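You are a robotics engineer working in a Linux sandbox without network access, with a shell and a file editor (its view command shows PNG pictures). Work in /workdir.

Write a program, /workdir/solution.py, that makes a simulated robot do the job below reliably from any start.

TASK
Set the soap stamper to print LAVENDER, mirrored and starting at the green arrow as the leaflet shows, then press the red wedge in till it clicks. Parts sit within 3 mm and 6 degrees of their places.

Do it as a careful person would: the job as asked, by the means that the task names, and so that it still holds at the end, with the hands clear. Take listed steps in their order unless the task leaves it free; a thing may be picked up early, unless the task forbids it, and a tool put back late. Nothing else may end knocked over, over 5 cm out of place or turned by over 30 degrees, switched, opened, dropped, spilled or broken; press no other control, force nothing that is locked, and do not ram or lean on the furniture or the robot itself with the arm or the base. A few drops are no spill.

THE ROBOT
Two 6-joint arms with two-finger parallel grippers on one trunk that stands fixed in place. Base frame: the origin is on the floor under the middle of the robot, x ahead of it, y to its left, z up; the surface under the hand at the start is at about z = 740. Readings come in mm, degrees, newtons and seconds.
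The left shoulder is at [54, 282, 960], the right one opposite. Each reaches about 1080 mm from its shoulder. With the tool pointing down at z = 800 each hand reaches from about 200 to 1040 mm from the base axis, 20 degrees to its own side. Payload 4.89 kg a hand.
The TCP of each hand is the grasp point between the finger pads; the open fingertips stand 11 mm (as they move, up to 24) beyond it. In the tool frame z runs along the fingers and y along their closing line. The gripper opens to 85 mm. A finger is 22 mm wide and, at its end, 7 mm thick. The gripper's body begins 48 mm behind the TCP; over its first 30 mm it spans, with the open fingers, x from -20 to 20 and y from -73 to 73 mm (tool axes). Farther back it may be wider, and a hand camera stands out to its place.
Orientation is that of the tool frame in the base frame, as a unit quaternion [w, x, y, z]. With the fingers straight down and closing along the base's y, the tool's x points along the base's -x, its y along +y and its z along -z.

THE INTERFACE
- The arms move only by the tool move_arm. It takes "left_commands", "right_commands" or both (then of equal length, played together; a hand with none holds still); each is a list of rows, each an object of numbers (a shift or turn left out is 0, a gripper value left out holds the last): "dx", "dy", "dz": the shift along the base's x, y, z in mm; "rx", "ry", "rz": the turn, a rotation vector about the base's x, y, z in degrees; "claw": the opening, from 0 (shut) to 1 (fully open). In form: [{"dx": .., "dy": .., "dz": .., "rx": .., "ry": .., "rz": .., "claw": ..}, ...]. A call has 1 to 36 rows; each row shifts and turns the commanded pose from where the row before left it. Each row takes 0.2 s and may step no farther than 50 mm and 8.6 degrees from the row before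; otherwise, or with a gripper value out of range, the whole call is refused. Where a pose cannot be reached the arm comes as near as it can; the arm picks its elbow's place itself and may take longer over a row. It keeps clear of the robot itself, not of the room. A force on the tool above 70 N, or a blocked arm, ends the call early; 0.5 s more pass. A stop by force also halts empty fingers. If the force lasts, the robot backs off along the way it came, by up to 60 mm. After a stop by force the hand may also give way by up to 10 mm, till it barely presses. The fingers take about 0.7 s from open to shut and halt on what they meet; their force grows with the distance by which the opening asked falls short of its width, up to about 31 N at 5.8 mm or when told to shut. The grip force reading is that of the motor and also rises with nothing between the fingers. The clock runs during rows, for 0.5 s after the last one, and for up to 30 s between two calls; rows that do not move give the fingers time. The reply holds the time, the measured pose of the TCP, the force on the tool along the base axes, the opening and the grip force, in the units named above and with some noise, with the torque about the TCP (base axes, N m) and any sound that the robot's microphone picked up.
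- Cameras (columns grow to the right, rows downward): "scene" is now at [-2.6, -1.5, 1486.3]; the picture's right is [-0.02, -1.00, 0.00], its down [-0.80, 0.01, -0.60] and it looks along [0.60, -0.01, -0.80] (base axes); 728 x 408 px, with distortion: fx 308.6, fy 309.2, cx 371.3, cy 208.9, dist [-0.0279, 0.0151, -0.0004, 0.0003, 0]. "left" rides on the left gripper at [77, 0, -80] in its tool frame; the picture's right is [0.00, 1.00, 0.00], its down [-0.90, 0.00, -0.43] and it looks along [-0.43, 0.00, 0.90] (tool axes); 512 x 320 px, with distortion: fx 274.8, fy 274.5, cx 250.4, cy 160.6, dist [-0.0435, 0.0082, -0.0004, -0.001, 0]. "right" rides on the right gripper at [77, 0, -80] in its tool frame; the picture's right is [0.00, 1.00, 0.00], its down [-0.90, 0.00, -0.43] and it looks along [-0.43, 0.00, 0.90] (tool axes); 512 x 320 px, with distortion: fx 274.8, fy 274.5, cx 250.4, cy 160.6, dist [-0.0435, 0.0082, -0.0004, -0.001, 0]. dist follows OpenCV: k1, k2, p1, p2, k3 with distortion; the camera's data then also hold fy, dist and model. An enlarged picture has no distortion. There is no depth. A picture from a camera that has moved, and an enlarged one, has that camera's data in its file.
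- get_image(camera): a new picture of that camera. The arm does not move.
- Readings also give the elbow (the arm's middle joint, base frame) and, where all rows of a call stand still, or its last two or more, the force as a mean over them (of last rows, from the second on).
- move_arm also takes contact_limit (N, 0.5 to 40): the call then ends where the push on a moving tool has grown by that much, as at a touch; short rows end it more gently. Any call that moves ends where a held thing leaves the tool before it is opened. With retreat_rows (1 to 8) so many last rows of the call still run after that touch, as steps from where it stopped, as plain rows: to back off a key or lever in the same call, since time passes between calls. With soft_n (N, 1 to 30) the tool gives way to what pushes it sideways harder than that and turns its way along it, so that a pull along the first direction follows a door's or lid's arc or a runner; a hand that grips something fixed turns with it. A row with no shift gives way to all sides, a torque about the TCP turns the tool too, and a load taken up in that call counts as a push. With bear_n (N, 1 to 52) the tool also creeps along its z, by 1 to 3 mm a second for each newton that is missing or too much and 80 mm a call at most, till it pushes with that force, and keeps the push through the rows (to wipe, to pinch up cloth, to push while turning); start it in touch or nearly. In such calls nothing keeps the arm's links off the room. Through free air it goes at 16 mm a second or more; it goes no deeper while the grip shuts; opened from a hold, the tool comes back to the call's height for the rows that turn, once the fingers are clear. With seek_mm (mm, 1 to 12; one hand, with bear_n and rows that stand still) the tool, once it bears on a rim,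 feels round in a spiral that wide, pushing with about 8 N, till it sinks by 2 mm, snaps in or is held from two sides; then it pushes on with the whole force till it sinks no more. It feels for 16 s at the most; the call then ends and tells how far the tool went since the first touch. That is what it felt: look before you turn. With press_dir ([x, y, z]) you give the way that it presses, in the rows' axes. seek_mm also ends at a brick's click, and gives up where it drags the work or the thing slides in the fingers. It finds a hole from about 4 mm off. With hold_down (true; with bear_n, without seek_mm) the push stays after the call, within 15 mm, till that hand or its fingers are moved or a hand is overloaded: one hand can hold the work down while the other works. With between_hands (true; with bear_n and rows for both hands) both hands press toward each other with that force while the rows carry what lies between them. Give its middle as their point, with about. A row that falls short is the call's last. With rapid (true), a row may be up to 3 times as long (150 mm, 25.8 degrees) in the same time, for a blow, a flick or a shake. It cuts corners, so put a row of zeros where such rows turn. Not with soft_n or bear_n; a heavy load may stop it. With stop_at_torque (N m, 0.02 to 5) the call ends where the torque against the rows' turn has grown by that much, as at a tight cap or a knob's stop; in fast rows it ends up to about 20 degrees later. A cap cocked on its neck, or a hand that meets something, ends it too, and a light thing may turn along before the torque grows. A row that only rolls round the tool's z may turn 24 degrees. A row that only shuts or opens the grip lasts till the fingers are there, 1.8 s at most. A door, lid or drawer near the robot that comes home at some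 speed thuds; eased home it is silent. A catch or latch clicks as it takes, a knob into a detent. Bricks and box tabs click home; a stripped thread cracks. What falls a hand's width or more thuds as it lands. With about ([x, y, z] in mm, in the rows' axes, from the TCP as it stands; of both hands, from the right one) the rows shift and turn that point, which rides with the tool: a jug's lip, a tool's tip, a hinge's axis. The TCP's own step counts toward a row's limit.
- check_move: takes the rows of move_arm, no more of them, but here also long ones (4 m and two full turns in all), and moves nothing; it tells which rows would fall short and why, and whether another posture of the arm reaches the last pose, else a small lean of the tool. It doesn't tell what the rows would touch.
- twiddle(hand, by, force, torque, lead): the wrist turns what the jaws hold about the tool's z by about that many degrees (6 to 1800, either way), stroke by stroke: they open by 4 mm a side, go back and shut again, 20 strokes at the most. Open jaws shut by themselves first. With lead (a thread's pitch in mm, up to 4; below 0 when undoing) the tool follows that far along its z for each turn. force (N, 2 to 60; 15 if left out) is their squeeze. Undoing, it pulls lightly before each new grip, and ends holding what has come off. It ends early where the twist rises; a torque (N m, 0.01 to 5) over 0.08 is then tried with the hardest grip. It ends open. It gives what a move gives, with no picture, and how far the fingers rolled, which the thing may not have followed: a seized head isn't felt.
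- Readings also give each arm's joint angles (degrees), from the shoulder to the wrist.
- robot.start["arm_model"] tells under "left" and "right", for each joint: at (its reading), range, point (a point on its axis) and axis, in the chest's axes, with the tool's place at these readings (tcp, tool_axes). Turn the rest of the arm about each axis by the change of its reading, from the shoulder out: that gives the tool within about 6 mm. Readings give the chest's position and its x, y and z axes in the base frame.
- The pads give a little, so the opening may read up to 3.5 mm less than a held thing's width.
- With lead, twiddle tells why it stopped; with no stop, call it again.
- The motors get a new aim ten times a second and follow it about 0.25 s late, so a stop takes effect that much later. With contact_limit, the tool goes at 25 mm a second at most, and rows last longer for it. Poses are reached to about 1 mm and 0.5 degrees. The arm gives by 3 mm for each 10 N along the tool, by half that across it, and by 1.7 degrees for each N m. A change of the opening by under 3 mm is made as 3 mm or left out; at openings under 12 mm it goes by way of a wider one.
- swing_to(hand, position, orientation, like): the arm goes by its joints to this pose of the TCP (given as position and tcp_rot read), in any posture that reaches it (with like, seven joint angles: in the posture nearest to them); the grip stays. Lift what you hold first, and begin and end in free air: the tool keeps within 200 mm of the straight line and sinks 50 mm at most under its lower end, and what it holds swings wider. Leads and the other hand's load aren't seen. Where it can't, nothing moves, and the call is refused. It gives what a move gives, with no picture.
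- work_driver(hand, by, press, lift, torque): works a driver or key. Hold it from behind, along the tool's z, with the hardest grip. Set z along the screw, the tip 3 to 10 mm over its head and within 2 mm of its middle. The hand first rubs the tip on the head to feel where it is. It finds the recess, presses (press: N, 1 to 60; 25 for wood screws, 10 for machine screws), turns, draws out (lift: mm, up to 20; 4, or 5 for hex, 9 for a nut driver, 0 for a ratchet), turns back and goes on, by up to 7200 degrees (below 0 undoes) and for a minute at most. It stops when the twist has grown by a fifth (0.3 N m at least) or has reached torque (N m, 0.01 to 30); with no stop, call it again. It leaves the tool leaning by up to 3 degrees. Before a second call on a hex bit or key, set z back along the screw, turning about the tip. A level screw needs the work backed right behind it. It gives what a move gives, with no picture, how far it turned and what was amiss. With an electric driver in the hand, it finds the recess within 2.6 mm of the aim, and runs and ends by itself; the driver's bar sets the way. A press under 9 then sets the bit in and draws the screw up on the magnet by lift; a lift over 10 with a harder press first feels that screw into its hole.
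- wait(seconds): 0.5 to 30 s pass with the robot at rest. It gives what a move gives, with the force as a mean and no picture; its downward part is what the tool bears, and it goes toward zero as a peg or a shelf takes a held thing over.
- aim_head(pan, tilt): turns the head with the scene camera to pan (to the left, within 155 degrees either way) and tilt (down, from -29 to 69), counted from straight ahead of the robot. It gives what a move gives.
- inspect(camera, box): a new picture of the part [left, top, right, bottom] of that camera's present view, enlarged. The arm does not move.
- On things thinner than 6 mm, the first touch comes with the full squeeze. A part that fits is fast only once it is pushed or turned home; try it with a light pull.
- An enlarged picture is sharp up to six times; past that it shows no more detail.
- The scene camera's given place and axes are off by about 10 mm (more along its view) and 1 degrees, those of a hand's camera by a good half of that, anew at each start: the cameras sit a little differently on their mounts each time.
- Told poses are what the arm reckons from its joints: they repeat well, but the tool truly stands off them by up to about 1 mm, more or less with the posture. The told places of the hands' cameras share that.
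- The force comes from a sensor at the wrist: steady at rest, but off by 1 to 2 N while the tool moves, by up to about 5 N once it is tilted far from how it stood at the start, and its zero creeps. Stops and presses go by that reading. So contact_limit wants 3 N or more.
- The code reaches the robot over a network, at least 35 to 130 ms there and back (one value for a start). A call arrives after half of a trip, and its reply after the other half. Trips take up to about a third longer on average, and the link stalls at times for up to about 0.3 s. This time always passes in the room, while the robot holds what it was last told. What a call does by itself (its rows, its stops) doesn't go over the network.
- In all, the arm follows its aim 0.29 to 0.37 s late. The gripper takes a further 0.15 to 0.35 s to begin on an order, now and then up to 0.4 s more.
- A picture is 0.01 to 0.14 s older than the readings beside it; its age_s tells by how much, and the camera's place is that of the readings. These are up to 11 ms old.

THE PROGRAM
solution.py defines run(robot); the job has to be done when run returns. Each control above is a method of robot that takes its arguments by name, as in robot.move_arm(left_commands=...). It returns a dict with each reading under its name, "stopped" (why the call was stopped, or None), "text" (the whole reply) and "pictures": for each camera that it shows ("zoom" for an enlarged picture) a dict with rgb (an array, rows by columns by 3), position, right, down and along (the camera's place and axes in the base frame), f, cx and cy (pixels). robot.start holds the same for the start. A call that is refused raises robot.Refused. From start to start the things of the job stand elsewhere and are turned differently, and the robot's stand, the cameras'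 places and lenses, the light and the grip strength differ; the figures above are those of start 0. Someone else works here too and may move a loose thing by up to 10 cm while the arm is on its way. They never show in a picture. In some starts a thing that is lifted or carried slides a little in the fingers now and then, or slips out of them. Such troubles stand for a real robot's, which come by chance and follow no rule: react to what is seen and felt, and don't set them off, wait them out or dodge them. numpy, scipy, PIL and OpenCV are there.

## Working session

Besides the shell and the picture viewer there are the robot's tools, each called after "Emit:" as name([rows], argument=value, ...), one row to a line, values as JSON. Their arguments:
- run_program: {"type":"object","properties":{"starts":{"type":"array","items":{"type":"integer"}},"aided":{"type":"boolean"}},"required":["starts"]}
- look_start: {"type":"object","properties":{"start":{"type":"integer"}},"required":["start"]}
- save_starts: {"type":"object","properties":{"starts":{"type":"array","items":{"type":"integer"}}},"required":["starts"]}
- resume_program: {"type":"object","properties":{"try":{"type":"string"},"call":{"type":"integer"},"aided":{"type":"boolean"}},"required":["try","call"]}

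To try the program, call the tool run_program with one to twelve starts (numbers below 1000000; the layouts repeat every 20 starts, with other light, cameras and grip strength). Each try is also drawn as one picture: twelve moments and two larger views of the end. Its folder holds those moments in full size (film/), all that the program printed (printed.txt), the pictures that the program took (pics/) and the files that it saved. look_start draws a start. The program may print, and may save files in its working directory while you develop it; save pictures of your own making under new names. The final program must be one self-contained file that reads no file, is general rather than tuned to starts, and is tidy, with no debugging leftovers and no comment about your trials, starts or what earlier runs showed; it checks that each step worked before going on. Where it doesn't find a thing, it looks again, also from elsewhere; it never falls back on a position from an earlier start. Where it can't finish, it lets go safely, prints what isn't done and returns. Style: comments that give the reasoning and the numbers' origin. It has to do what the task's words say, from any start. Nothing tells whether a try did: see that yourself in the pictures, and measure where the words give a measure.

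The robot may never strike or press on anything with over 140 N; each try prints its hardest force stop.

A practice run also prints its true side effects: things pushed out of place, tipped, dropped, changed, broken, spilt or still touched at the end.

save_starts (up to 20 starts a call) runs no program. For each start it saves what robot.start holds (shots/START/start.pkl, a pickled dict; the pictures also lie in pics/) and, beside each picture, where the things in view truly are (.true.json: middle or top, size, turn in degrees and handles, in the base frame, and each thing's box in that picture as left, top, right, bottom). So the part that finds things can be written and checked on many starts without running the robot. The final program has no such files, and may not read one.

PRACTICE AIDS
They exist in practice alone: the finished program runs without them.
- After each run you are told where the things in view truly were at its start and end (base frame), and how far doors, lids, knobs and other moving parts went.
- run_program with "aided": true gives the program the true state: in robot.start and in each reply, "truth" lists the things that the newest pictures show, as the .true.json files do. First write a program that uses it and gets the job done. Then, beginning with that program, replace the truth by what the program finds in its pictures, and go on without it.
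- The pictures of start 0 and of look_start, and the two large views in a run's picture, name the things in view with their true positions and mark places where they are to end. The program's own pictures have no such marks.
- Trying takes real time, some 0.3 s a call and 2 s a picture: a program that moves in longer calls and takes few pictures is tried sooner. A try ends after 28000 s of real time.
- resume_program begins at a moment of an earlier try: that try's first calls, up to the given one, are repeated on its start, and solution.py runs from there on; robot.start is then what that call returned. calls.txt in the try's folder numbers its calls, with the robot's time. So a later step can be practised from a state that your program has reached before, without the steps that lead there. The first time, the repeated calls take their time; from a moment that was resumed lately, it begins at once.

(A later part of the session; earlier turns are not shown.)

```bash
cd /workdir && cat dev/p2b_stray.py dev/p3_arm.py
```

```text
# ------------------------------------------------------------------ a block that lies anyhow

class Shape:
    """Sample points on the faces and edges of a block, about its middle."""

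    def __init__(self, kind):
        half = size_of(kind) / 2
        self.middle = frame(z=half[2])
        levels = ((half[:2] - TAPER, 0), (half[:2], WEDGE_FOOT if kind == WEDGE else BRASS_SIDE[0]),
                  (half[:2], 2 * half[2]))
        sole, ankle, top = ([(x, y, z - half[2]) for x, y in corners(*size)] for size, z in levels)
        faces = [top, sole[::-1]] + [[low[i - 1], low[i], high[i], high[i - 1]]
                                     for low, high in ((sole, ankle), (ankle, top)) for i in range(4)]
        spots, beside = [], {}
        for face in faces:
            a, b, c, d = np.array(face)
            area = np.cross(c - a, d - b) / 2       # as a vector along the outward normal
            spots += [((a + b + c + d) / 20 + 0.8 * corner, area, face is top) for corner in (a, b, c, d)]
            spots += [((a + b + c + d) / 4, area, face is top)]
            beside.update({edge: area / norm(area) for edge in zip(face, face[1:] + face[:1])})
        self.spots, self.areas, self.on_top = map(np.array, zip(*spots))
        points = []
        for a, b in (edge for edge in beside if edge[0] < edge[1]):
            along = np.subtract(b, a)
            count = int(np.ceil(norm(along) / 4))
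            points += [(a + (i + 0.5) / count * along, along / count, (beside[a, b], beside[b, a]))
                       for i in range(count)]
        self.points, self.pieces, self.sides = map(np.array, zip(*points))
        self.sharp = (self.sides[:, 0] * self.sides[:, 1]).sum(1) < 0.5


class Evidence:
    """What one picture says for a block of some kind, with the stamper and the known blocks left out."""

    def __init__(self, picture, kind, stamper, blocks):
        def outline(points):
            return cv2.convexHull(picture.project(points).round().astype(np.int32))

        self.picture = picture
        per_mm = picture.focal[0] / (picture.eye[2] - stamper[2, 3])
        rgb = cv2.GaussianBlur(picture.rgb, (0, 0), 0.25 * per_mm)
        body = wedge_like(rgb) if kind == WEDGE else brass_like(rgb)
        face = body if kind == WEDGE else cv2.dilate(face_like(rgb), disc(round(1.3 * per_mm)))
        self.likeness = np.dstack([body, face]).astype(np.float32)
        # An edge counts by its share of the steepest slope within 1 mm, so that faint ones count too.
        slopes = [cv2.Sobel(np.log(rgb + 20), -1, *order, scale=per_mm / 8) for order in ((1, 0), (0, 1))]
        steepest = cv2.dilate(norm(np.dstack(slopes), axis=-1), disc(round(per_mm)))
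        self.slopes = [slope / (steepest[..., None] + FAINT) for slope in slopes]

        alike = np.zeros(body.shape, np.uint8)      # the stamper's own part of the block's colour
        cv2.fillConvexPoly(alike, outline(
            Box.around(stamper @ frame(*RED_MARK[2:]), RED_MARK[0] + 1, RED_MARK[1] + 1, MARK_Z, MARK_Z).corners()
            if kind == WEDGE else Box.around(stamper, RIM[0] + 1, RIM[1] + 1, MARK_Z, RIM_Z).corners()), 1)
        self.likeness[alike > 0, 0] *= 0.5
        for size, z in ((RIM, MARK_Z), (RIM, RIM_Z), (CHANNEL, RIM_Z), (CHANNEL, 0)):
            line = Edges.of_polygon(corners(*size), z, None, step=10).points
            for slope in self.slopes:
                cv2.polylines(slope, [outline(apply(stamper, line))], True, (0,) * 3, round(1.5 * per_mm))
        for box in [*blocks, *picture.blinds]:
            for image in (self.likeness, *self.slopes):
                cv2.fillConvexPoly(image, outline(box.corners()), (0,) * 3)

    def scores(self, shape, turns, middles):
        """From 0 to 1, how well colours and edges bear out each of these poses of the shape."""
        def pixels(points):
            return self.picture.project(points @ turns.transpose(0, 2, 1) + middles[:, None]).astype(np.float32)

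        def read(image, at):
            return cv2.remap(image, at, None, cv2.INTER_LINEAR)

        way = np.einsum("nji,nj->ni", turns, self.picture.eye - middles)
        seen = np.maximum(way @ shape.areas.T, 0)
        likeness = read(self.likeness, pixels(shape.spots))
        colour = (np.where(shape.on_top, likeness[..., 1], likeness[..., 0]) * seen).sum(1) / seen.sum(1)

        at = pixels(shape.points)
        along = pixels(shape.points + shape.pieces) - at
        slope = norm(read(self.slopes[0], at) * along[..., 1:] - read(self.slopes[1], at) * along[..., :1], axis=-1)
        fronts = (np.einsum("nk,mik->nmi", way, shape.sides) > 0).sum(-1)
        shown = (fronts == 1) | (fronts == 2) & shape.sharp         # the outline, and the creases within it
        edge = (shown * slope).sum(1) / (shown * norm(along, axis=-1)).sum(1)
        return CW * colour + (1 - CW) * edge


FAINT, CW = 0.08, 0.4
GOOD_STRAY = 0.5


def find_stray(views, kind, middle, half, solids):
    """The pose of a block that lies anyhow within half of middle, on top of these solids, and its score.

    Many guesses are drawn where all views have the block's colours; the best are refined by trial and error.
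    """
    shape, chance = Shape(kind), np.random.default_rng(0)
    quarter_turns = Rotation.create_group("O")
    plane = apply(frame(*middle[:2]), grid(half + 30, half + 30, 1))
    ground = cv2.erode(np.max([solid.top_under(plane) for solid in solids], axis=0).astype(np.float32), disc(2))

    def clearance(turns, middles):
        points = shape.points @ turns.transpose(0, 2, 1) + middles[:, None]
        at = (points - plane[0, 0])[..., :2].astype(np.float32)
        return (points[..., 2] - cv2.remap(ground, at, None, cv2.INTER_NEAREST, borderMode=cv2.BORDER_REPLICATE)).min(1)

    def best_of(turns, middles, groups):
        matrices = turns.as_matrix()
        scores = np.mean([view.scores(shape, matrices, middles) for view in views], axis=0)
        scores -= 0.03 * np.maximum(abs(clearance(matrices, middles) + 1.5) - 4, 0)     # a pocket is 5 mm deep
        best = scores.reshape(groups, -1).argmax(1) + np.arange(groups) * (len(scores) // groups)
        best = best[np.argsort(-scores[best])]
        return turns[best], middles[best], scores[best]

    cells = np.dstack([plane[..., :2], ground + 15])[30:-30, 30:-30]
    weight = np.prod([cv2.remap(view.likeness.max(-1), view.picture.project(cells).astype(np.float32), None,
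                                cv2.INTER_LINEAR) + 0.02 for view in views], axis=0).ravel().astype(float)
    count = 12000
    tilt = chance.normal(0, 30, (count, 3)) * (chance.random((count, 1)) < 0.5)
    turns = (Rotation.from_rotvec(tilt, degrees=True) * Rotation.from_euler("z", chance.uniform(0, 2, (count, 1)))
             * quarter_turns[chance.integers(24, size=count)])
    middles = chance.choice(cells.reshape(-1, 3), count, p=weight / weight.sum())
    middles[:, 2] -= clearance(turns.as_matrix(), middles)
    turns, middles, scores = best_of(turns, middles, 200)
    for spread, kept in zip(np.geomspace(2.5, 0.15, 50), np.geomspace(200, 6, 50).astype(int)):
        tries = 2000 // kept
        parent = np.repeat(np.arange(kept), tries)
        change = spread * chance.normal(size=(len(parent), 6)) * chance.uniform(0, 1.5, (len(parent), 1))
        swap = quarter_turns[chance.integers(24, size=len(parent))].as_rotvec()     # another face uppermost
        swap *= chance.random((len(parent), 1)) < 0.2
        change[::tries], swap[::tries] = 0, 0
        turns, middles, scores = best_of(
            Rotation.from_rotvec(5 * change[:, 3:], degrees=True) * turns[parent] * Rotation.from_rotvec(swap),
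            middles[parent] + change[:, :3], kept)
    return twist([*middles[0], *turns[0].as_rotvec(degrees=True)]) @ inv(shape.middle), scores[0]


def stamper_solids(pose):
    """The base, the channel's floor and the four walls round it."""
    (x, y), (u, v) = RIM, CHANNEL
    walls = [Box(pose @ frame(yaw=yaw), (*low, 0), (*high, RIM_Z))
             for yaw in (0, 180) for low, high in (((-x, v), (x, y)), ((u, -y), (x, y)))]
    return [Box.around(pose, *BASE, -FLOOR_Z, MARK_Z), Box.around(pose, *RIM, MARK_Z, 0), *walls]


# ------------------------------------------------------------------ an arm

TIP = 24.0                  # the fingertips stand this far beyond the TCP when nearly shut
FINGER = (11.0, 7.0)        # a finger's half width and its thickness
FULL_OPENING = 85.0
EMPTY_WIDTH = 8.0           # no block is this thin
GRIP_Z = 13.0               # fingertips over a gripped block's foot: 3 mm over the rim when it is seated
CLEAR_Z = FLOOR_Z + GLYPH_Z + 10    # over the table: clears the letters in the stamper
CAMERA_SLANT = 25.55        # with the tool leaning by this, its camera looks straight down
STEEP_LEAN = 15.0           # it looks nearly so, and the wrist stays further from the leaflet
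MOUNT = frame(77.1, 0, -80.4) @ pitch(-CAMERA_SLANT) @ frame(yaw=90)    # the camera's told pose on the tool
DOWN = pitch(180)           # the tool points down and closes along y


def tool(position, yaw, lean=0.0):
    return frame(*position, yaw) @ DOWN @ pitch(lean)


class Arm:
    """One arm with its gripper and its camera."""

    def __init__(self, robot, side):
        self.robot, self.side = robot, side
        self.outward = 1 if side == "left" else -1
        self.reply = robot.start
        self.heard = ""             # the replies' texts, which name the sounds
        self.holding = False
        self.camera = robot.start["pictures"][side]
        self.offset = np.zeros(3)
        self.trust_camera(Picture(self.camera))
        self.fix = np.eye(4)
        self.table = TABLE_Z
        self.case = None            # middle of its type case, once that has been read
        # The arm moves in an upright plane through its first axis, and the tool hangs beside that plane.
        model = robot.start["arm_model"][side]
        self.first_axis = np.array(model["point"][0][:2]) + robot.start["chest position"][:2]
        self.tool_offset = np.subtract(model["point"][6], model["point"][0]) @ model["axis"][1]
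        self.roll_range = min(np.abs(model["range"][6]))
        points = np.array(model["point"])
        in_plane = points - np.outer(points @ model["axis"][1], model["axis"][1])
        self.shoulder_z = points[1, 2] + robot.start["chest position"][2]
        self.length = norm(in_plane[3] - in_plane[1]) + norm(in_plane[4] - in_plane[3])
        self.wrist_link = abs((model["tcp"] - points[5]) @ model["axis"][5])
        self.hand_length = abs((model["tcp"] - points[5]) @ model["axis"][6])

    @property
    def pose(self):
        w, x, y, z = self.reply[self.side + "_tcp_rot"]
        pose = frame(*(self.offset + self.reply[self.side + "_position"]))
        pose[:3, :3] = Rotation.from_quat([x, y, z, w]).as_matrix()
        return pose

    def trust_camera(self, picture):
        """The TCP's reading stands up to 2 mm off the camera's told pose, in which all is measured."""
        self.offset += (picture.told @ inv(MOUNT))[:3, 3] - self.position

    @property
    def position(self):
        return self.pose[:3, 3]

    @property
    def width(self):
        return self.reply[self.side + "_width"]

    @property
    def force(self):
        return np.array(self.reply[self.side + "_force"])

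    @property
    def safe_z(self):
        """The TCP's height at which a block in the fingers clears everything on the table."""
        return self.table + CLEAR_Z + GRIP_Z + TIP

    def easy_yaw(self, position):
        """The tool's yaw at this place with the wrist's last joint in the middle of its range."""
        x, y = position[:2] - self.first_axis
        return np.degrees(np.arctan2(y, x) - np.arcsin(self.tool_offset / np.hypot(x, y)))

    def split(self, pose):
        """A tool pose as position, yaw and lean vector. The yaw runs as the wrist's joint does."""
        upright = pose @ DOWN
        easy = self.easy_yaw(pose[:3, 3])
        yaw = easy + wrap(yaw_of(upright) - easy)
        return np.r_[pose[:3, 3], turn_of(frame(yaw=-yaw) @ upright)[:2], yaw]

    def roll_left(self, pose):
        """By how much the wrist's last joint stays short of its stop at this pose."""
        return self.roll_range - abs(self.split(pose)[5] - self.easy_yaw(pose[:3, 3]))

    def reach_left(self, pose):
        """By how much the arm is short of full stretch at this pose."""
        wrist = apply(pose, (0, 0, -self.hand_length))
        plane = frame(*self.first_axis, self.shoulder_z, self.easy_yaw(wrist))
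        (x, _, z), (u, _, w) = apply(inv(plane), wrist), (inv(plane) @ pose)[:3, 2]
        return self.length - norm([x, z] - self.wrist_link * np.array([-w, u]) / np.hypot(u, w))

    def play(self, rows, limit=None):
        """Run rows. With limit they end where the push has grown by that much; gives whether it did."""
        options = {"contact_limit": limit} if limit else {}
        for first in range(0, len(rows), 36):
            try:
                self.reply = self.robot.move_arm(**{self.side + "_commands": rows[first:first + 36]}, **options)
            except self.robot.Refused as refusal:
                raise Trouble(f"a move of the {self.side} arm was refused: {refusal}")
            self.heard += self.reply["text"]
            debug(self, rows[first:first + 36], options)
            stopped = self.reply["stopped"]
            if self.holding and (self.width < EMPTY_WIDTH or "left the tool" in (stopped or "")):
                self.holding = False
                raise Dropped(f"the block slipped out of the {self.side} hand")
            if stopped and not limit:
                raise Trouble(f"the {self.side} arm was stopped: {stopped}")
            if stopped:
                return True
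        return False

    def go(self, goal, step=30.0, opening=None, limit=None):
        """Go straight to a pose through free air, easing in and out."""
        start, end = self.split(self.pose), self.split(goal)
        count = int(max(norm(end[:3] - start[:3]) / step, norm(end[3:] - start[3:]) / 7.5)) + 1
        shares = np.cumsum([0, 0.5] + [1] * (count - 1) + [0.5] if count > 1 else [0, 1]) / count
        poses = [frame(*v[:3], v[5]) @ twist([0, 0, 0, v[3], v[4], 0])
                 for v in start + shares[:, None] * (end - start)]
        rows = [row(b[:3, 3] - a[:3, 3], turn_of(b @ inv(a))) for a, b in zip(poses, poses[1:])]
        if opening is not None and not self.holding:
            rows[0]["claw"] = opening / FULL_OPENING
        if self.play(rows + [row()], limit):       # a row at rest, so that the next picture is of this pose
            raise Trouble(f"the {self.side} hand met something")
        if norm(self.position - goal[:3, 3]) > 4 or norm(turn_of(self.pose @ inv(goal))) > 2:
            raise Trouble(f"the {self.side} arm fell short of {goal[:3, 3].round()}")

    def settle(self, goal, across):
        """Take out the error along one direction. The joints move in steps that are worth up to 1 mm."""
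        self.go(goal, step=10)
        for _ in range(2):
            error = (goal[:3, 3] - self.position) @ across
            if abs(error) > 0.6:
                self.play([row(error * across)])

    def shift(self, shift, step=10.0, limit=None):
        """Shift in rows of step mm. With limit, gives whether something was touched."""
        count = max(1, int(np.ceil(norm(shift) / step)))
        return self.play([row(np.array(shift) / count)] * count, limit)

    def set_opening(self, opening):
        self.holding = False
        self.play([{"claw": opening / FULL_OPENING}])

    def grip(self, least, most):
        """Shut the fingers on something whose width lies in that range."""
        before = self.width
        self.set_opening(0)
        width = self.width
        if not least - 3.5 < width < most + 1.5:    # the pads give by up to 3.5 mm
            self.set_opening(before)
            raise Trouble(f"the fingers shut to {width} mm, which isn't the block's width")
        self.holding = True

    def rise_to(self, z):
        if self.position[2] < z - 1:
            self.go(at_height(self.pose, z), step=10)

    def travel(self, goal, opening=None):
        """Go to a pose by way of the safe height, and feel the way down from there."""
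        self.rise_to(self.safe_z)
        self.go(at_height(goal, max(goal[2, 3], self.safe_z)), opening=opening)
        if goal[2, 3] < self.safe_z:
            self.go(goal, step=5, limit=6)

    def view_pose(self, point, yaw, lean, distance):
        """The tool pose from which the camera looks at point from that distance."""
        turned = tool((0, 0, 0), yaw, lean)
        pose = tool(point - apply(turned @ MOUNT @ self.fix, (0, 0, distance)), yaw, lean)
        inward = np.r_[self.first_axis - pose[:2, 3], 0] / norm(self.first_axis - pose[:2, 3])
        for _ in range(40):         # a view from a little aside will do
            if self.reach_left(pose) < 10:
                pose = frame(*5 * inward) @ pose
        return at_height(pose, max(pose[2, 3], self.safe_z))

    def view(self, point, half, distance, lean=STEEP_LEAN, yaw=None):
        """Go and look at the square of that half size round point."""
        yaw = self.easy_yaw(point) if yaw is None else yaw
        self.travel(self.view_pose(point, yaw, lean, distance), opening=FULL_OPENING)
        return self.look(square(point, half))

    def look(self, points):
        """A picture from the hand's camera, enlarged to these points as far as it stays sharp."""
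        size = np.array(self.camera["rgb"].shape[1::-1])
        pixels = Picture(self.camera).project(points, self.pose @ MOUNT @ self.fix).clip(0, size)
        half = size / 2 * np.clip((np.ptp(pixels, axis=0) / size).max(), 1 / 5, 1)
        middle = ((pixels.min(0) + pixels.max(0)) / 2).clip(half, size - half)
        box = [int(round(v)) for v in (*middle - half, *middle + half)]
        reply = self.robot.inspect(camera=self.side, box=box)
        # The fingers with their links, and the palm, each with a small margin.
        gap = self.width / 2
        blinds = [Box(self.pose, (-13, gap - 1, -60), (13, gap + 14, TIP + 2)),
                  Box(self.pose, (-13, -gap - 14, -60), (13, -gap + 1, TIP + 2)),
                  Box(self.pose, (-22, gap, -60), (22, 75, -8)), Box(self.pose, (-22, -75, -60), (22, -gap, -8))]
        picture = Picture(reply["pictures"]["zoom"], self.fix, blinds)
        self.trust_camera(picture)
        return picture


def row(shift=(0, 0, 0), turn=(0, 0, 0)):
    return dict(zip(("dx", "dy", "dz", "rx", "ry", "rz"), map(float, (*shift, *turn))))


def solve_camera(views, places):
    """The error of a camera's mount, from letters that were seen from several poses.

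    views holds (picture, letter's index, pixel), places the letters' rough places.
    Gives the fix, the letters' true height and the remaining miss in pixels.
    """
    def misses(v):
        points = np.c_[v[7:].reshape(-1, 2), np.full(len(places), v[6])]
        off = [picture.project(points[i], picture.told @ twist(v[:6])) - pixel for picture, i, pixel in views]
        # The mount is told to about 6 mm and 0.6 degrees; a letter is found to about 0.2 pixels.
        return np.r_[np.ravel(off), 0.2 * v[:3] / 6, 0.2 * v[3:6] / 0.6]

    result = least_squares(misses, np.r_[np.zeros(6), places[0][2], np.ravel(places[:, :2])], loss="soft_l1")
    return twist(result.x[:6]), result.x[6], np.sqrt(np.mean(result.fun[:-6] ** 2))
```

```bash
cd /workdir && sed -n 1,300p dev/p4_job.py
```

```text
# ------------------------------------------------------------------ the job

# The fingers are 22 mm wide and a block only 15, so they take it off centre, toward the open
# end of the line: their edge then stays 3 mm short of the neighbour.
GRIP_SHIFT = 6.5
GRIP_OPENING = 34.0         # 7 mm of air beside the block, and more to the next row of the case
ENTRY_GAP = 2.2             # a letter goes down this far from its neighbour, then slides up to it
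TOUCH = 6.0                 # a push that stands clear of the force reading's 1 to 2 N of error
MOST_PRESS = 40.0           # push fits take up to 30 N
MOST_TROUBLES = 15
# To stand up a lying block, the tool swings from the first lean to the second. It ends with
# the camera on the low side, so that lean is the smaller one.
TURN_LEANS = (55.0, -35.0)


class Block:
    """A letter or the wedge. While it is ready, it stands at pose, where its arm can grip it."""

    def __init__(self, kind, pose, arm):
        self.kind, self.pose, self.arm, self.ready = kind, pose, arm, True
        self.place = None       # its pose in the stamper's frame, once it is set

    @property
    def middle(self):
        return middle_of(self.kind, self.pose)

    def stands_at(self, pose):
        """N and the wedge look the same when turned by half, so they keep the way round that they had."""
        if self.kind in ("N", WEDGE) and pose[:3, 0] @ self.pose[:3, 0] < 0:
            pose = pose @ frame(yaw=180)
        self.pose, self.ready = pose, True


def grip_pose(block, flipped):
    """The tool's pose on a standing block. The camera is on the open side of the line unless flipped."""
    return block @ tool((-GRIP_SHIFT, 0, GRIP_Z + TIP), 180 * flipped)


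def lowest_tips(grip, width, opening, solids):
    """How far down the fingertips can go at this upright grip, and then shut from opening to width."""
    def highest(half_x, inner, outer):
        strip = grid(half_x, (outer - inner) / 2, 1)
        points = np.concatenate([apply(grip @ frame(y=side * (inner + outer) / 2), strip) for side in (1, -1)])
        return max(solid.top_under(points).max() for solid in solids)

    # From 32 mm over their tips, the fingers' links stand out by 35 mm.
    return max(highest(FINGER[0] + 1.5, width / 2 + 2, opening / 2 + FINGER[1] + 2) + 2,
               highest(20, width / 2 + 2, opening / 2 + 35) - 30)


class Job:
    def __init__(self, robot):
        self.robot = robot
        self.arms = [Arm(robot, "left"), Arm(robot, "right")]
        self.stamper = None     # its pose as last seen
        self.line = []          # the blocks that are set, from the arrow on
        self.stock = []         # the others
        self.cases = []         # a spare letter of each case, and the case's pose in that letter's frame
        self.locked = False

    # ---- getting about

    def park(self, arm):
        """Wait high up, before the arm's own shoulder."""
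        home = tool((480, 400 * arm.outward, TABLE_Z + 220), 0)
        if norm(arm.position - home[:3, 3]) > 10:
            arm.travel(home, opening=FULL_OPENING)

    def take_turn(self, arm):
        for other in self.arms:
            if other is not arm:
                self.park(other)

    def line_layout(self):
        return [(block.kind, block.place) for block in self.line]

    def block_boxes(self, but=None):
        """The blocks whose places are known."""
        return ([box_of(b.kind, b.pose, 1.5) for b in self.stock if b.ready and b is not but]
                + [box_of(b.kind, self.stamper @ b.place, 0.5) for b in self.line])

    def solids(self, block):
        """All that the fingers could meet round a block."""
        return self.block_boxes(but=block) + [
            Box.around(frame(z=block.arm.table), 2000, 2000, -1, 0),
            Box.around(self.stamper, *BASE, -FLOOR_Z, MARK_Z), Box.around(self.stamper, *RIM, MARK_Z, RIM_Z),
            *(Box.around(spare.pose @ case, *CASE[:2], 0, CASE[2]) for spare, case in self.cases)]

    # ---- finding things

    def head_pictures(self):
        """The first picture, then new ones with the arms out of the way and the head turned."""
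        yield Picture(self.robot.start["pictures"]["scene"])
        for pan in (0, 15, -15):
            for arm in self.arms:
                self.park(arm)
            self.robot.aim_head(pan=pan, tilt=52)
            yield Picture(self.robot.get_image(camera="scene")["pictures"]["scene"])

    def survey(self):
        """Find both cases and the stamper: roughly with the head's camera, exactly with the hands'."""
        for picture in self.head_pictures():
            ahead = (600, 0)        # the middle of what both arms reach
            cases = find_cases(picture, ahead, 520)
            for rough in find_frames(picture, ahead, 400, TABLE_Z + FLOOR_Z)[:2]:
                middle = rough[:3, 3]
                for arm in self.arms[::-1]:
                    # A case stands beside the stamper; what lies far behind them is the leaflet.
                    beside = [p for p in cases if 80 < (p[1] - middle[1]) * arm.outward < 450 and p[0] < middle[0] + 150]
                    for place in sorted(beside, key=lambda p: norm(p - middle))[:2]:
                        if arm.case is None:
                            self.attempt(self.read_case, arm, place)
                if all(arm.case is not None for arm in self.arms):
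                    self.attempt(self.find_stamper, self.arms[0], middle)
                if self.stamper is not None:
                    return
        raise Trouble("the stamper and both type cases weren't found")

    def calibrate(self, arm, letters):
        """Find the error of the arm's camera from more views of these letters. Gives the last view."""
        places = np.array([(*pose[:2, 3], arm.table + POCKET_Z + GLYPH_Z) for _, pose in letters])
        middle = (places.min(0) + places.max(0)) / 2
        # Turns show the camera's offset from the tool's axis, leans its height, shifts its angles.
        pictures = []
        for turn, lean, distance, aside in ((70, 0, 170, (35, 0)), (140, 15, 240, (0, 40)), (-70, 20, 170, (-35, 0)),
                                            (-140, 0, 220, (0, -40)), (0, 25, 170, (0, 0))):
            arm.travel(arm.view_pose(middle + (*aside, 0), arm.easy_yaw(middle) + turn, lean, distance))
            pictures.append(arm.look(square(middle, 55)))
        # The letters are found more exactly once the camera is roughly right, hence two rounds.
        for slack in (ANY_LEVEL, STANDING):
            views = []
            for picture in pictures:
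                picture.pose = picture.told @ arm.fix
                for letter, pose in find_letters(picture, middle, 75, arm.table + POCKET_Z, slack):
                    seen = apply(pose, (0, 0, GLYPH_Z))
                    i = norm((places - seen)[:, :2], axis=1).argmin()
                    if letters[i][0] == letter:
                        views.append((picture, i, picture.project(seen)))
            if len(views) < 14:
                raise Trouble("the letters aren't where they were")
            fix, height, miss = solve_camera(views, places)
            print(f"{arm.side} camera: {len(views)} sightings fit to {miss:.2f} px", fix[:3, 3].round(2), turn_of(fix).round(2), height)
            if miss > 0.9:
                raise Trouble("the views of the case don't agree")
            arm.fix, arm.table = fix, height - GLYPH_Z - POCKET_Z
        for picture in pictures:
            picture.pose = picture.told @ arm.fix
        return pictures[::-1]

    def read_case(self, arm, guess):
        """Calibrate the arm's camera on the letters of the case near guess, and add its blocks to the stock."""
        self.take_turn(arm)
        middle = np.r_[guess[:2], arm.table + POCKET_Z + GLYPH_Z]
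        picture = arm.view(middle, 130, 300)
        letters = find_letters(picture, middle, 170, arm.table + POCKET_Z, ANY_LEVEL)
        # The case's letters are the largest group within one case's span.
        letters = max(([other for other in letters if norm(other[1][:3, 3] - pose[:3, 3]) < 2 * CASE[1]]
                       for _, pose in letters), key=len, default=[])
        if len(letters) < 3:
            raise Trouble(f"there are no letters at {middle.round()}")
        middle = np.mean([pose[:3, 3] for _, pose in letters], axis=0)
        found = find_standing(self.calibrate(arm, letters), middle, 80, arm.table)
        usual = next((pose for kind, pose in found if kind not in ("N", WEDGE)), None)
        if usual is None:
            raise Trouble("the letters can't be read")
        blocks = [Block(kind, usual, arm) for kind, _ in found]     # all stand the same way round
        for block, (_, pose) in zip(blocks, found):
            block.stands_at(pose)
        places = apply(inv(usual), [block.pose[:3, 3] for block in blocks])
        case = at_height(usual @ frame(*(places.min(0) + places.max(0)) / 2), arm.table)
        self.cases += [(spare, inv(spare.pose) @ case) for spare in blocks if spare.kind not in LINE][:1]
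        self.stock += blocks
        arm.case = case[:3, 3]
        print(f"The {arm.side} case holds:", *(block.kind for block in blocks))

    def find_stamper(self, arm, guess):
        """Find the stamper within about 150 mm of guess; if need be, from other sides too."""
        self.take_turn(arm)
        floor_z = arm.table + FLOOR_Z
        middle = np.r_[guess[:2], floor_z]
        for turn in (0, 60, -60):
            yaw = arm.easy_yaw(middle) + turn
            for rough in find_frames(arm.view(middle, 200, 350, 0, yaw), middle, 220, floor_z)[:2]:
                if norm(rough[:3, 3] - middle) > 150:
                    continue
                picture = arm.view(rough[:3, 3], 105, 220, yaw=yaw)
                for closer in find_frames(picture, rough[:3, 3], 100, floor_z)[:1]:
                    for way in (closer, closer @ frame(yaw=180)):
                        pose = fit_stamper(picture, way, self.line_layout()) if shows_marks(picture, way) else None
                        if pose is not None:
                            self.stamper = pose
                            print("stamper at", pose[:3, 3].round(1), "turned by", yaw_of(pose).round(1))
                            return
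        raise Trouble("the stamper isn't to be seen")

    def see_stamper(self, arm, blinds=()):
        """Measure the stamper from where the hand is now. Gives the picture, or None if it isn't there."""
        picture = arm.look(Box.around(self.stamper, RIM[0] + 5, BASE[1], MARK_Z, GLYPH_Z).corners())
        picture.blinds += blinds
        pose = fit_stamper(picture, self.stamper, self.line_layout())
        if pose is None:
            return None
        print("   stamper moved", (inv(self.stamper) @ pose)[:3, 3].round(2), wrap(yaw_of(pose) - yaw_of(self.stamper)).round(2))
        self.stamper = pose
        return picture

    def see_held(self, block, held):
        """The block's pose in the tool's frame. Where that can't be made out, touch will show if held still holds."""
        arm = block.arm
        picture = arm.look(box_of(block.kind, arm.pose @ held, 8).corners())
        picture.blinds = [box_of(other.kind, self.stamper @ other.place, 1.5) for other in self.line]
        pose = fit_held(picture, block.kind, arm.pose @ held)
        new = held if pose is None else inv(arm.pose) @ pose
        print("   held", pose is not None, new[:3, 3].round(1).tolist(), "tip", round(np.degrees(np.arcsin(new[0, 2])), 1), "change", norm((inv(held) @ new)[:3, 3]).round(1))
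        return new

    # ---- setting a block

    def entry(self):
        """Where the next block enters the channel, in the stamper's frame."""
        edge = self.line[-1].place[0, 3] - BLOCK[0] / 2 if self.line else CHANNEL[0]
        if len(self.line) == len(WORD):
            return frame((edge - CHANNEL[0]) / 2)
        return frame(edge - ENTRY_GAP - BLOCK[0] / 2)

    def pick(self, block, flipped):
        """Grip a standing block and lift it. Gives its pose in the tool's frame."""
        arm, kind = block.arm, block.kind
        over = frame(z=top_of(kind) - GRIP_Z + 5)       # fingertips 5 mm over the block's top
        arm.travel(over @ grip_pose(block.pose, flipped), opening=GRIP_OPENING)
        picture = arm.look(box_of(kind, block.pose, 12).corners())
        pose = block.pose
        if kind != WEDGE:
            score, letter, read = read_letter(picture, [pose @ frame(yaw=a) for a in (-6, 0, 6)], 6)
            print("   read", letter, round(score, 2))
            if score > GOOD_MATCH and letter != kind:
                raise Trouble(f"{letter} stands where {kind} was")
            pose = read if score > GOOD_MATCH else pose
        pose = fit_block(picture, kind, pose, alone=True)
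        if pose is None:
            raise Trouble(f"{kind} isn't where it was")
        print("   at hover", (inv(block.pose) @ pose)[:3, 3].round(2))
        block.pose, grip = pose, grip_pose(pose, flipped)
        arm.settle(over @ grip, grip[:3, 1])
        if arm.shift((0, 0, grip[2, 3] - arm.position[2]), 3, TOUCH):
            raise Trouble(f"the fingers met something on their way down to {kind}")
        pose = fit_block(arm.look(box_of(kind, pose, 12).corners()), kind, pose, alone=True)
        held = inv(arm.pose) @ (block.pose if pose is None else pose)
        print("   at grip", pose is not None, held[:3, 3].round(2))
        arm.grip(BLOCK[1] - 1, BLOCK[1])
        arm.shift((0, 0, 9), 3)         # slowly out of the pocket
        arm.rise_to(arm.safe_z)
        return self.see_held(block, held)

    def bring(self, block, held, flipped):
        """Carry the block to the stamper, and measure that. Gives the block's pose in the tool's frame."""
        arm = block.arm
        # The block hides what lies beyond it, so a camera on the open side goes past the entry to see the line.
        for past, higher in ((0, 0), (-25, 40)) if flipped else ((45, 0), (70, 40)):
            arm.go(self.stamper @ self.entry() @ frame(past, 0, CLEAR_Z - FLOOR_Z + higher) @ inv(held), step=25)
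            held = self.see_held(block, held)
            if self.see_stamper(arm, [box_of(block.kind, arm.pose @ held, 2)]):
                return held
        raise Trouble("the stamper isn't where it was")

    def insert(self, block, held):
        """Seat the block in the channel, slide it up to its neighbour and let go."""
        arm, kind = block.arm, block.kind

        def foot():
            return (inv(self.stamper) @ arm.pose @ held)[:3, 3]

        arm.go(self.stamper @ self.entry() @ frame(z=CLEAR_Z - FLOOR_Z) @ inv(held))
        if arm.shift((0, 0, RIM_Z + 3 - foot()[2]), 3, TOUCH):
            raise Trouble(f"{kind} met something over the channel")
        held = self.see_held(block, held)
        if apply(inv(held), [(-FINGER[0], 0, TIP), (FINGER[0], 0, TIP)])[:, 2].min() < RIM_Z + 0.5:
            raise Trouble(f"{kind} sits so deep in the fingers that they would meet the rim")
        arm.settle(self.stamper @ self.entry() @ frame(z=RIM_Z + 3) @ inv(held), self.stamper[:3, 1])
        print("   over", foot().round(2), self.entry()[0, 3])
        touched = arm.shift((0, 0, -foot()[2] - 6), 1, TOUCH)
        seated = 6 if kind == WEDGE else 3.5        # the wedge stays 2 to 3 mm up until it is pressed
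        if foot()[2] > seated:
            held = self.see_held(block, held)       # it may only have slid in the fingers
        print("   seated", touched, foot().round(2))
        if not touched or foot()[2] > seated:
            raise Trouble(f"{kind} didn't reach the channel's floor")
        if kind != WEDGE:
            # Just off the floor, and a little too far: the arm gives, and the line ends up tight.
            arm.shift((0, 0, 0.7))
            arm.shift((slot_x(len(self.line)) + 1.2 - foot()[0]) * self.stamper[:3, 0], 0.5, TOUCH)
            print("   slid", foot().round(2))
        block.pose = self.stamper @ frame(foot()[0])
        arm.set_opening(GRIP_OPENING - 4)
        arm.shift((0, 0, 20))

    def check_line(self, arm, new=None):
        """Measure the line from above. The new block joins it if it is seen in its place.

        Blocks at the line's end that two views don't show in their places go back to the stock.
```

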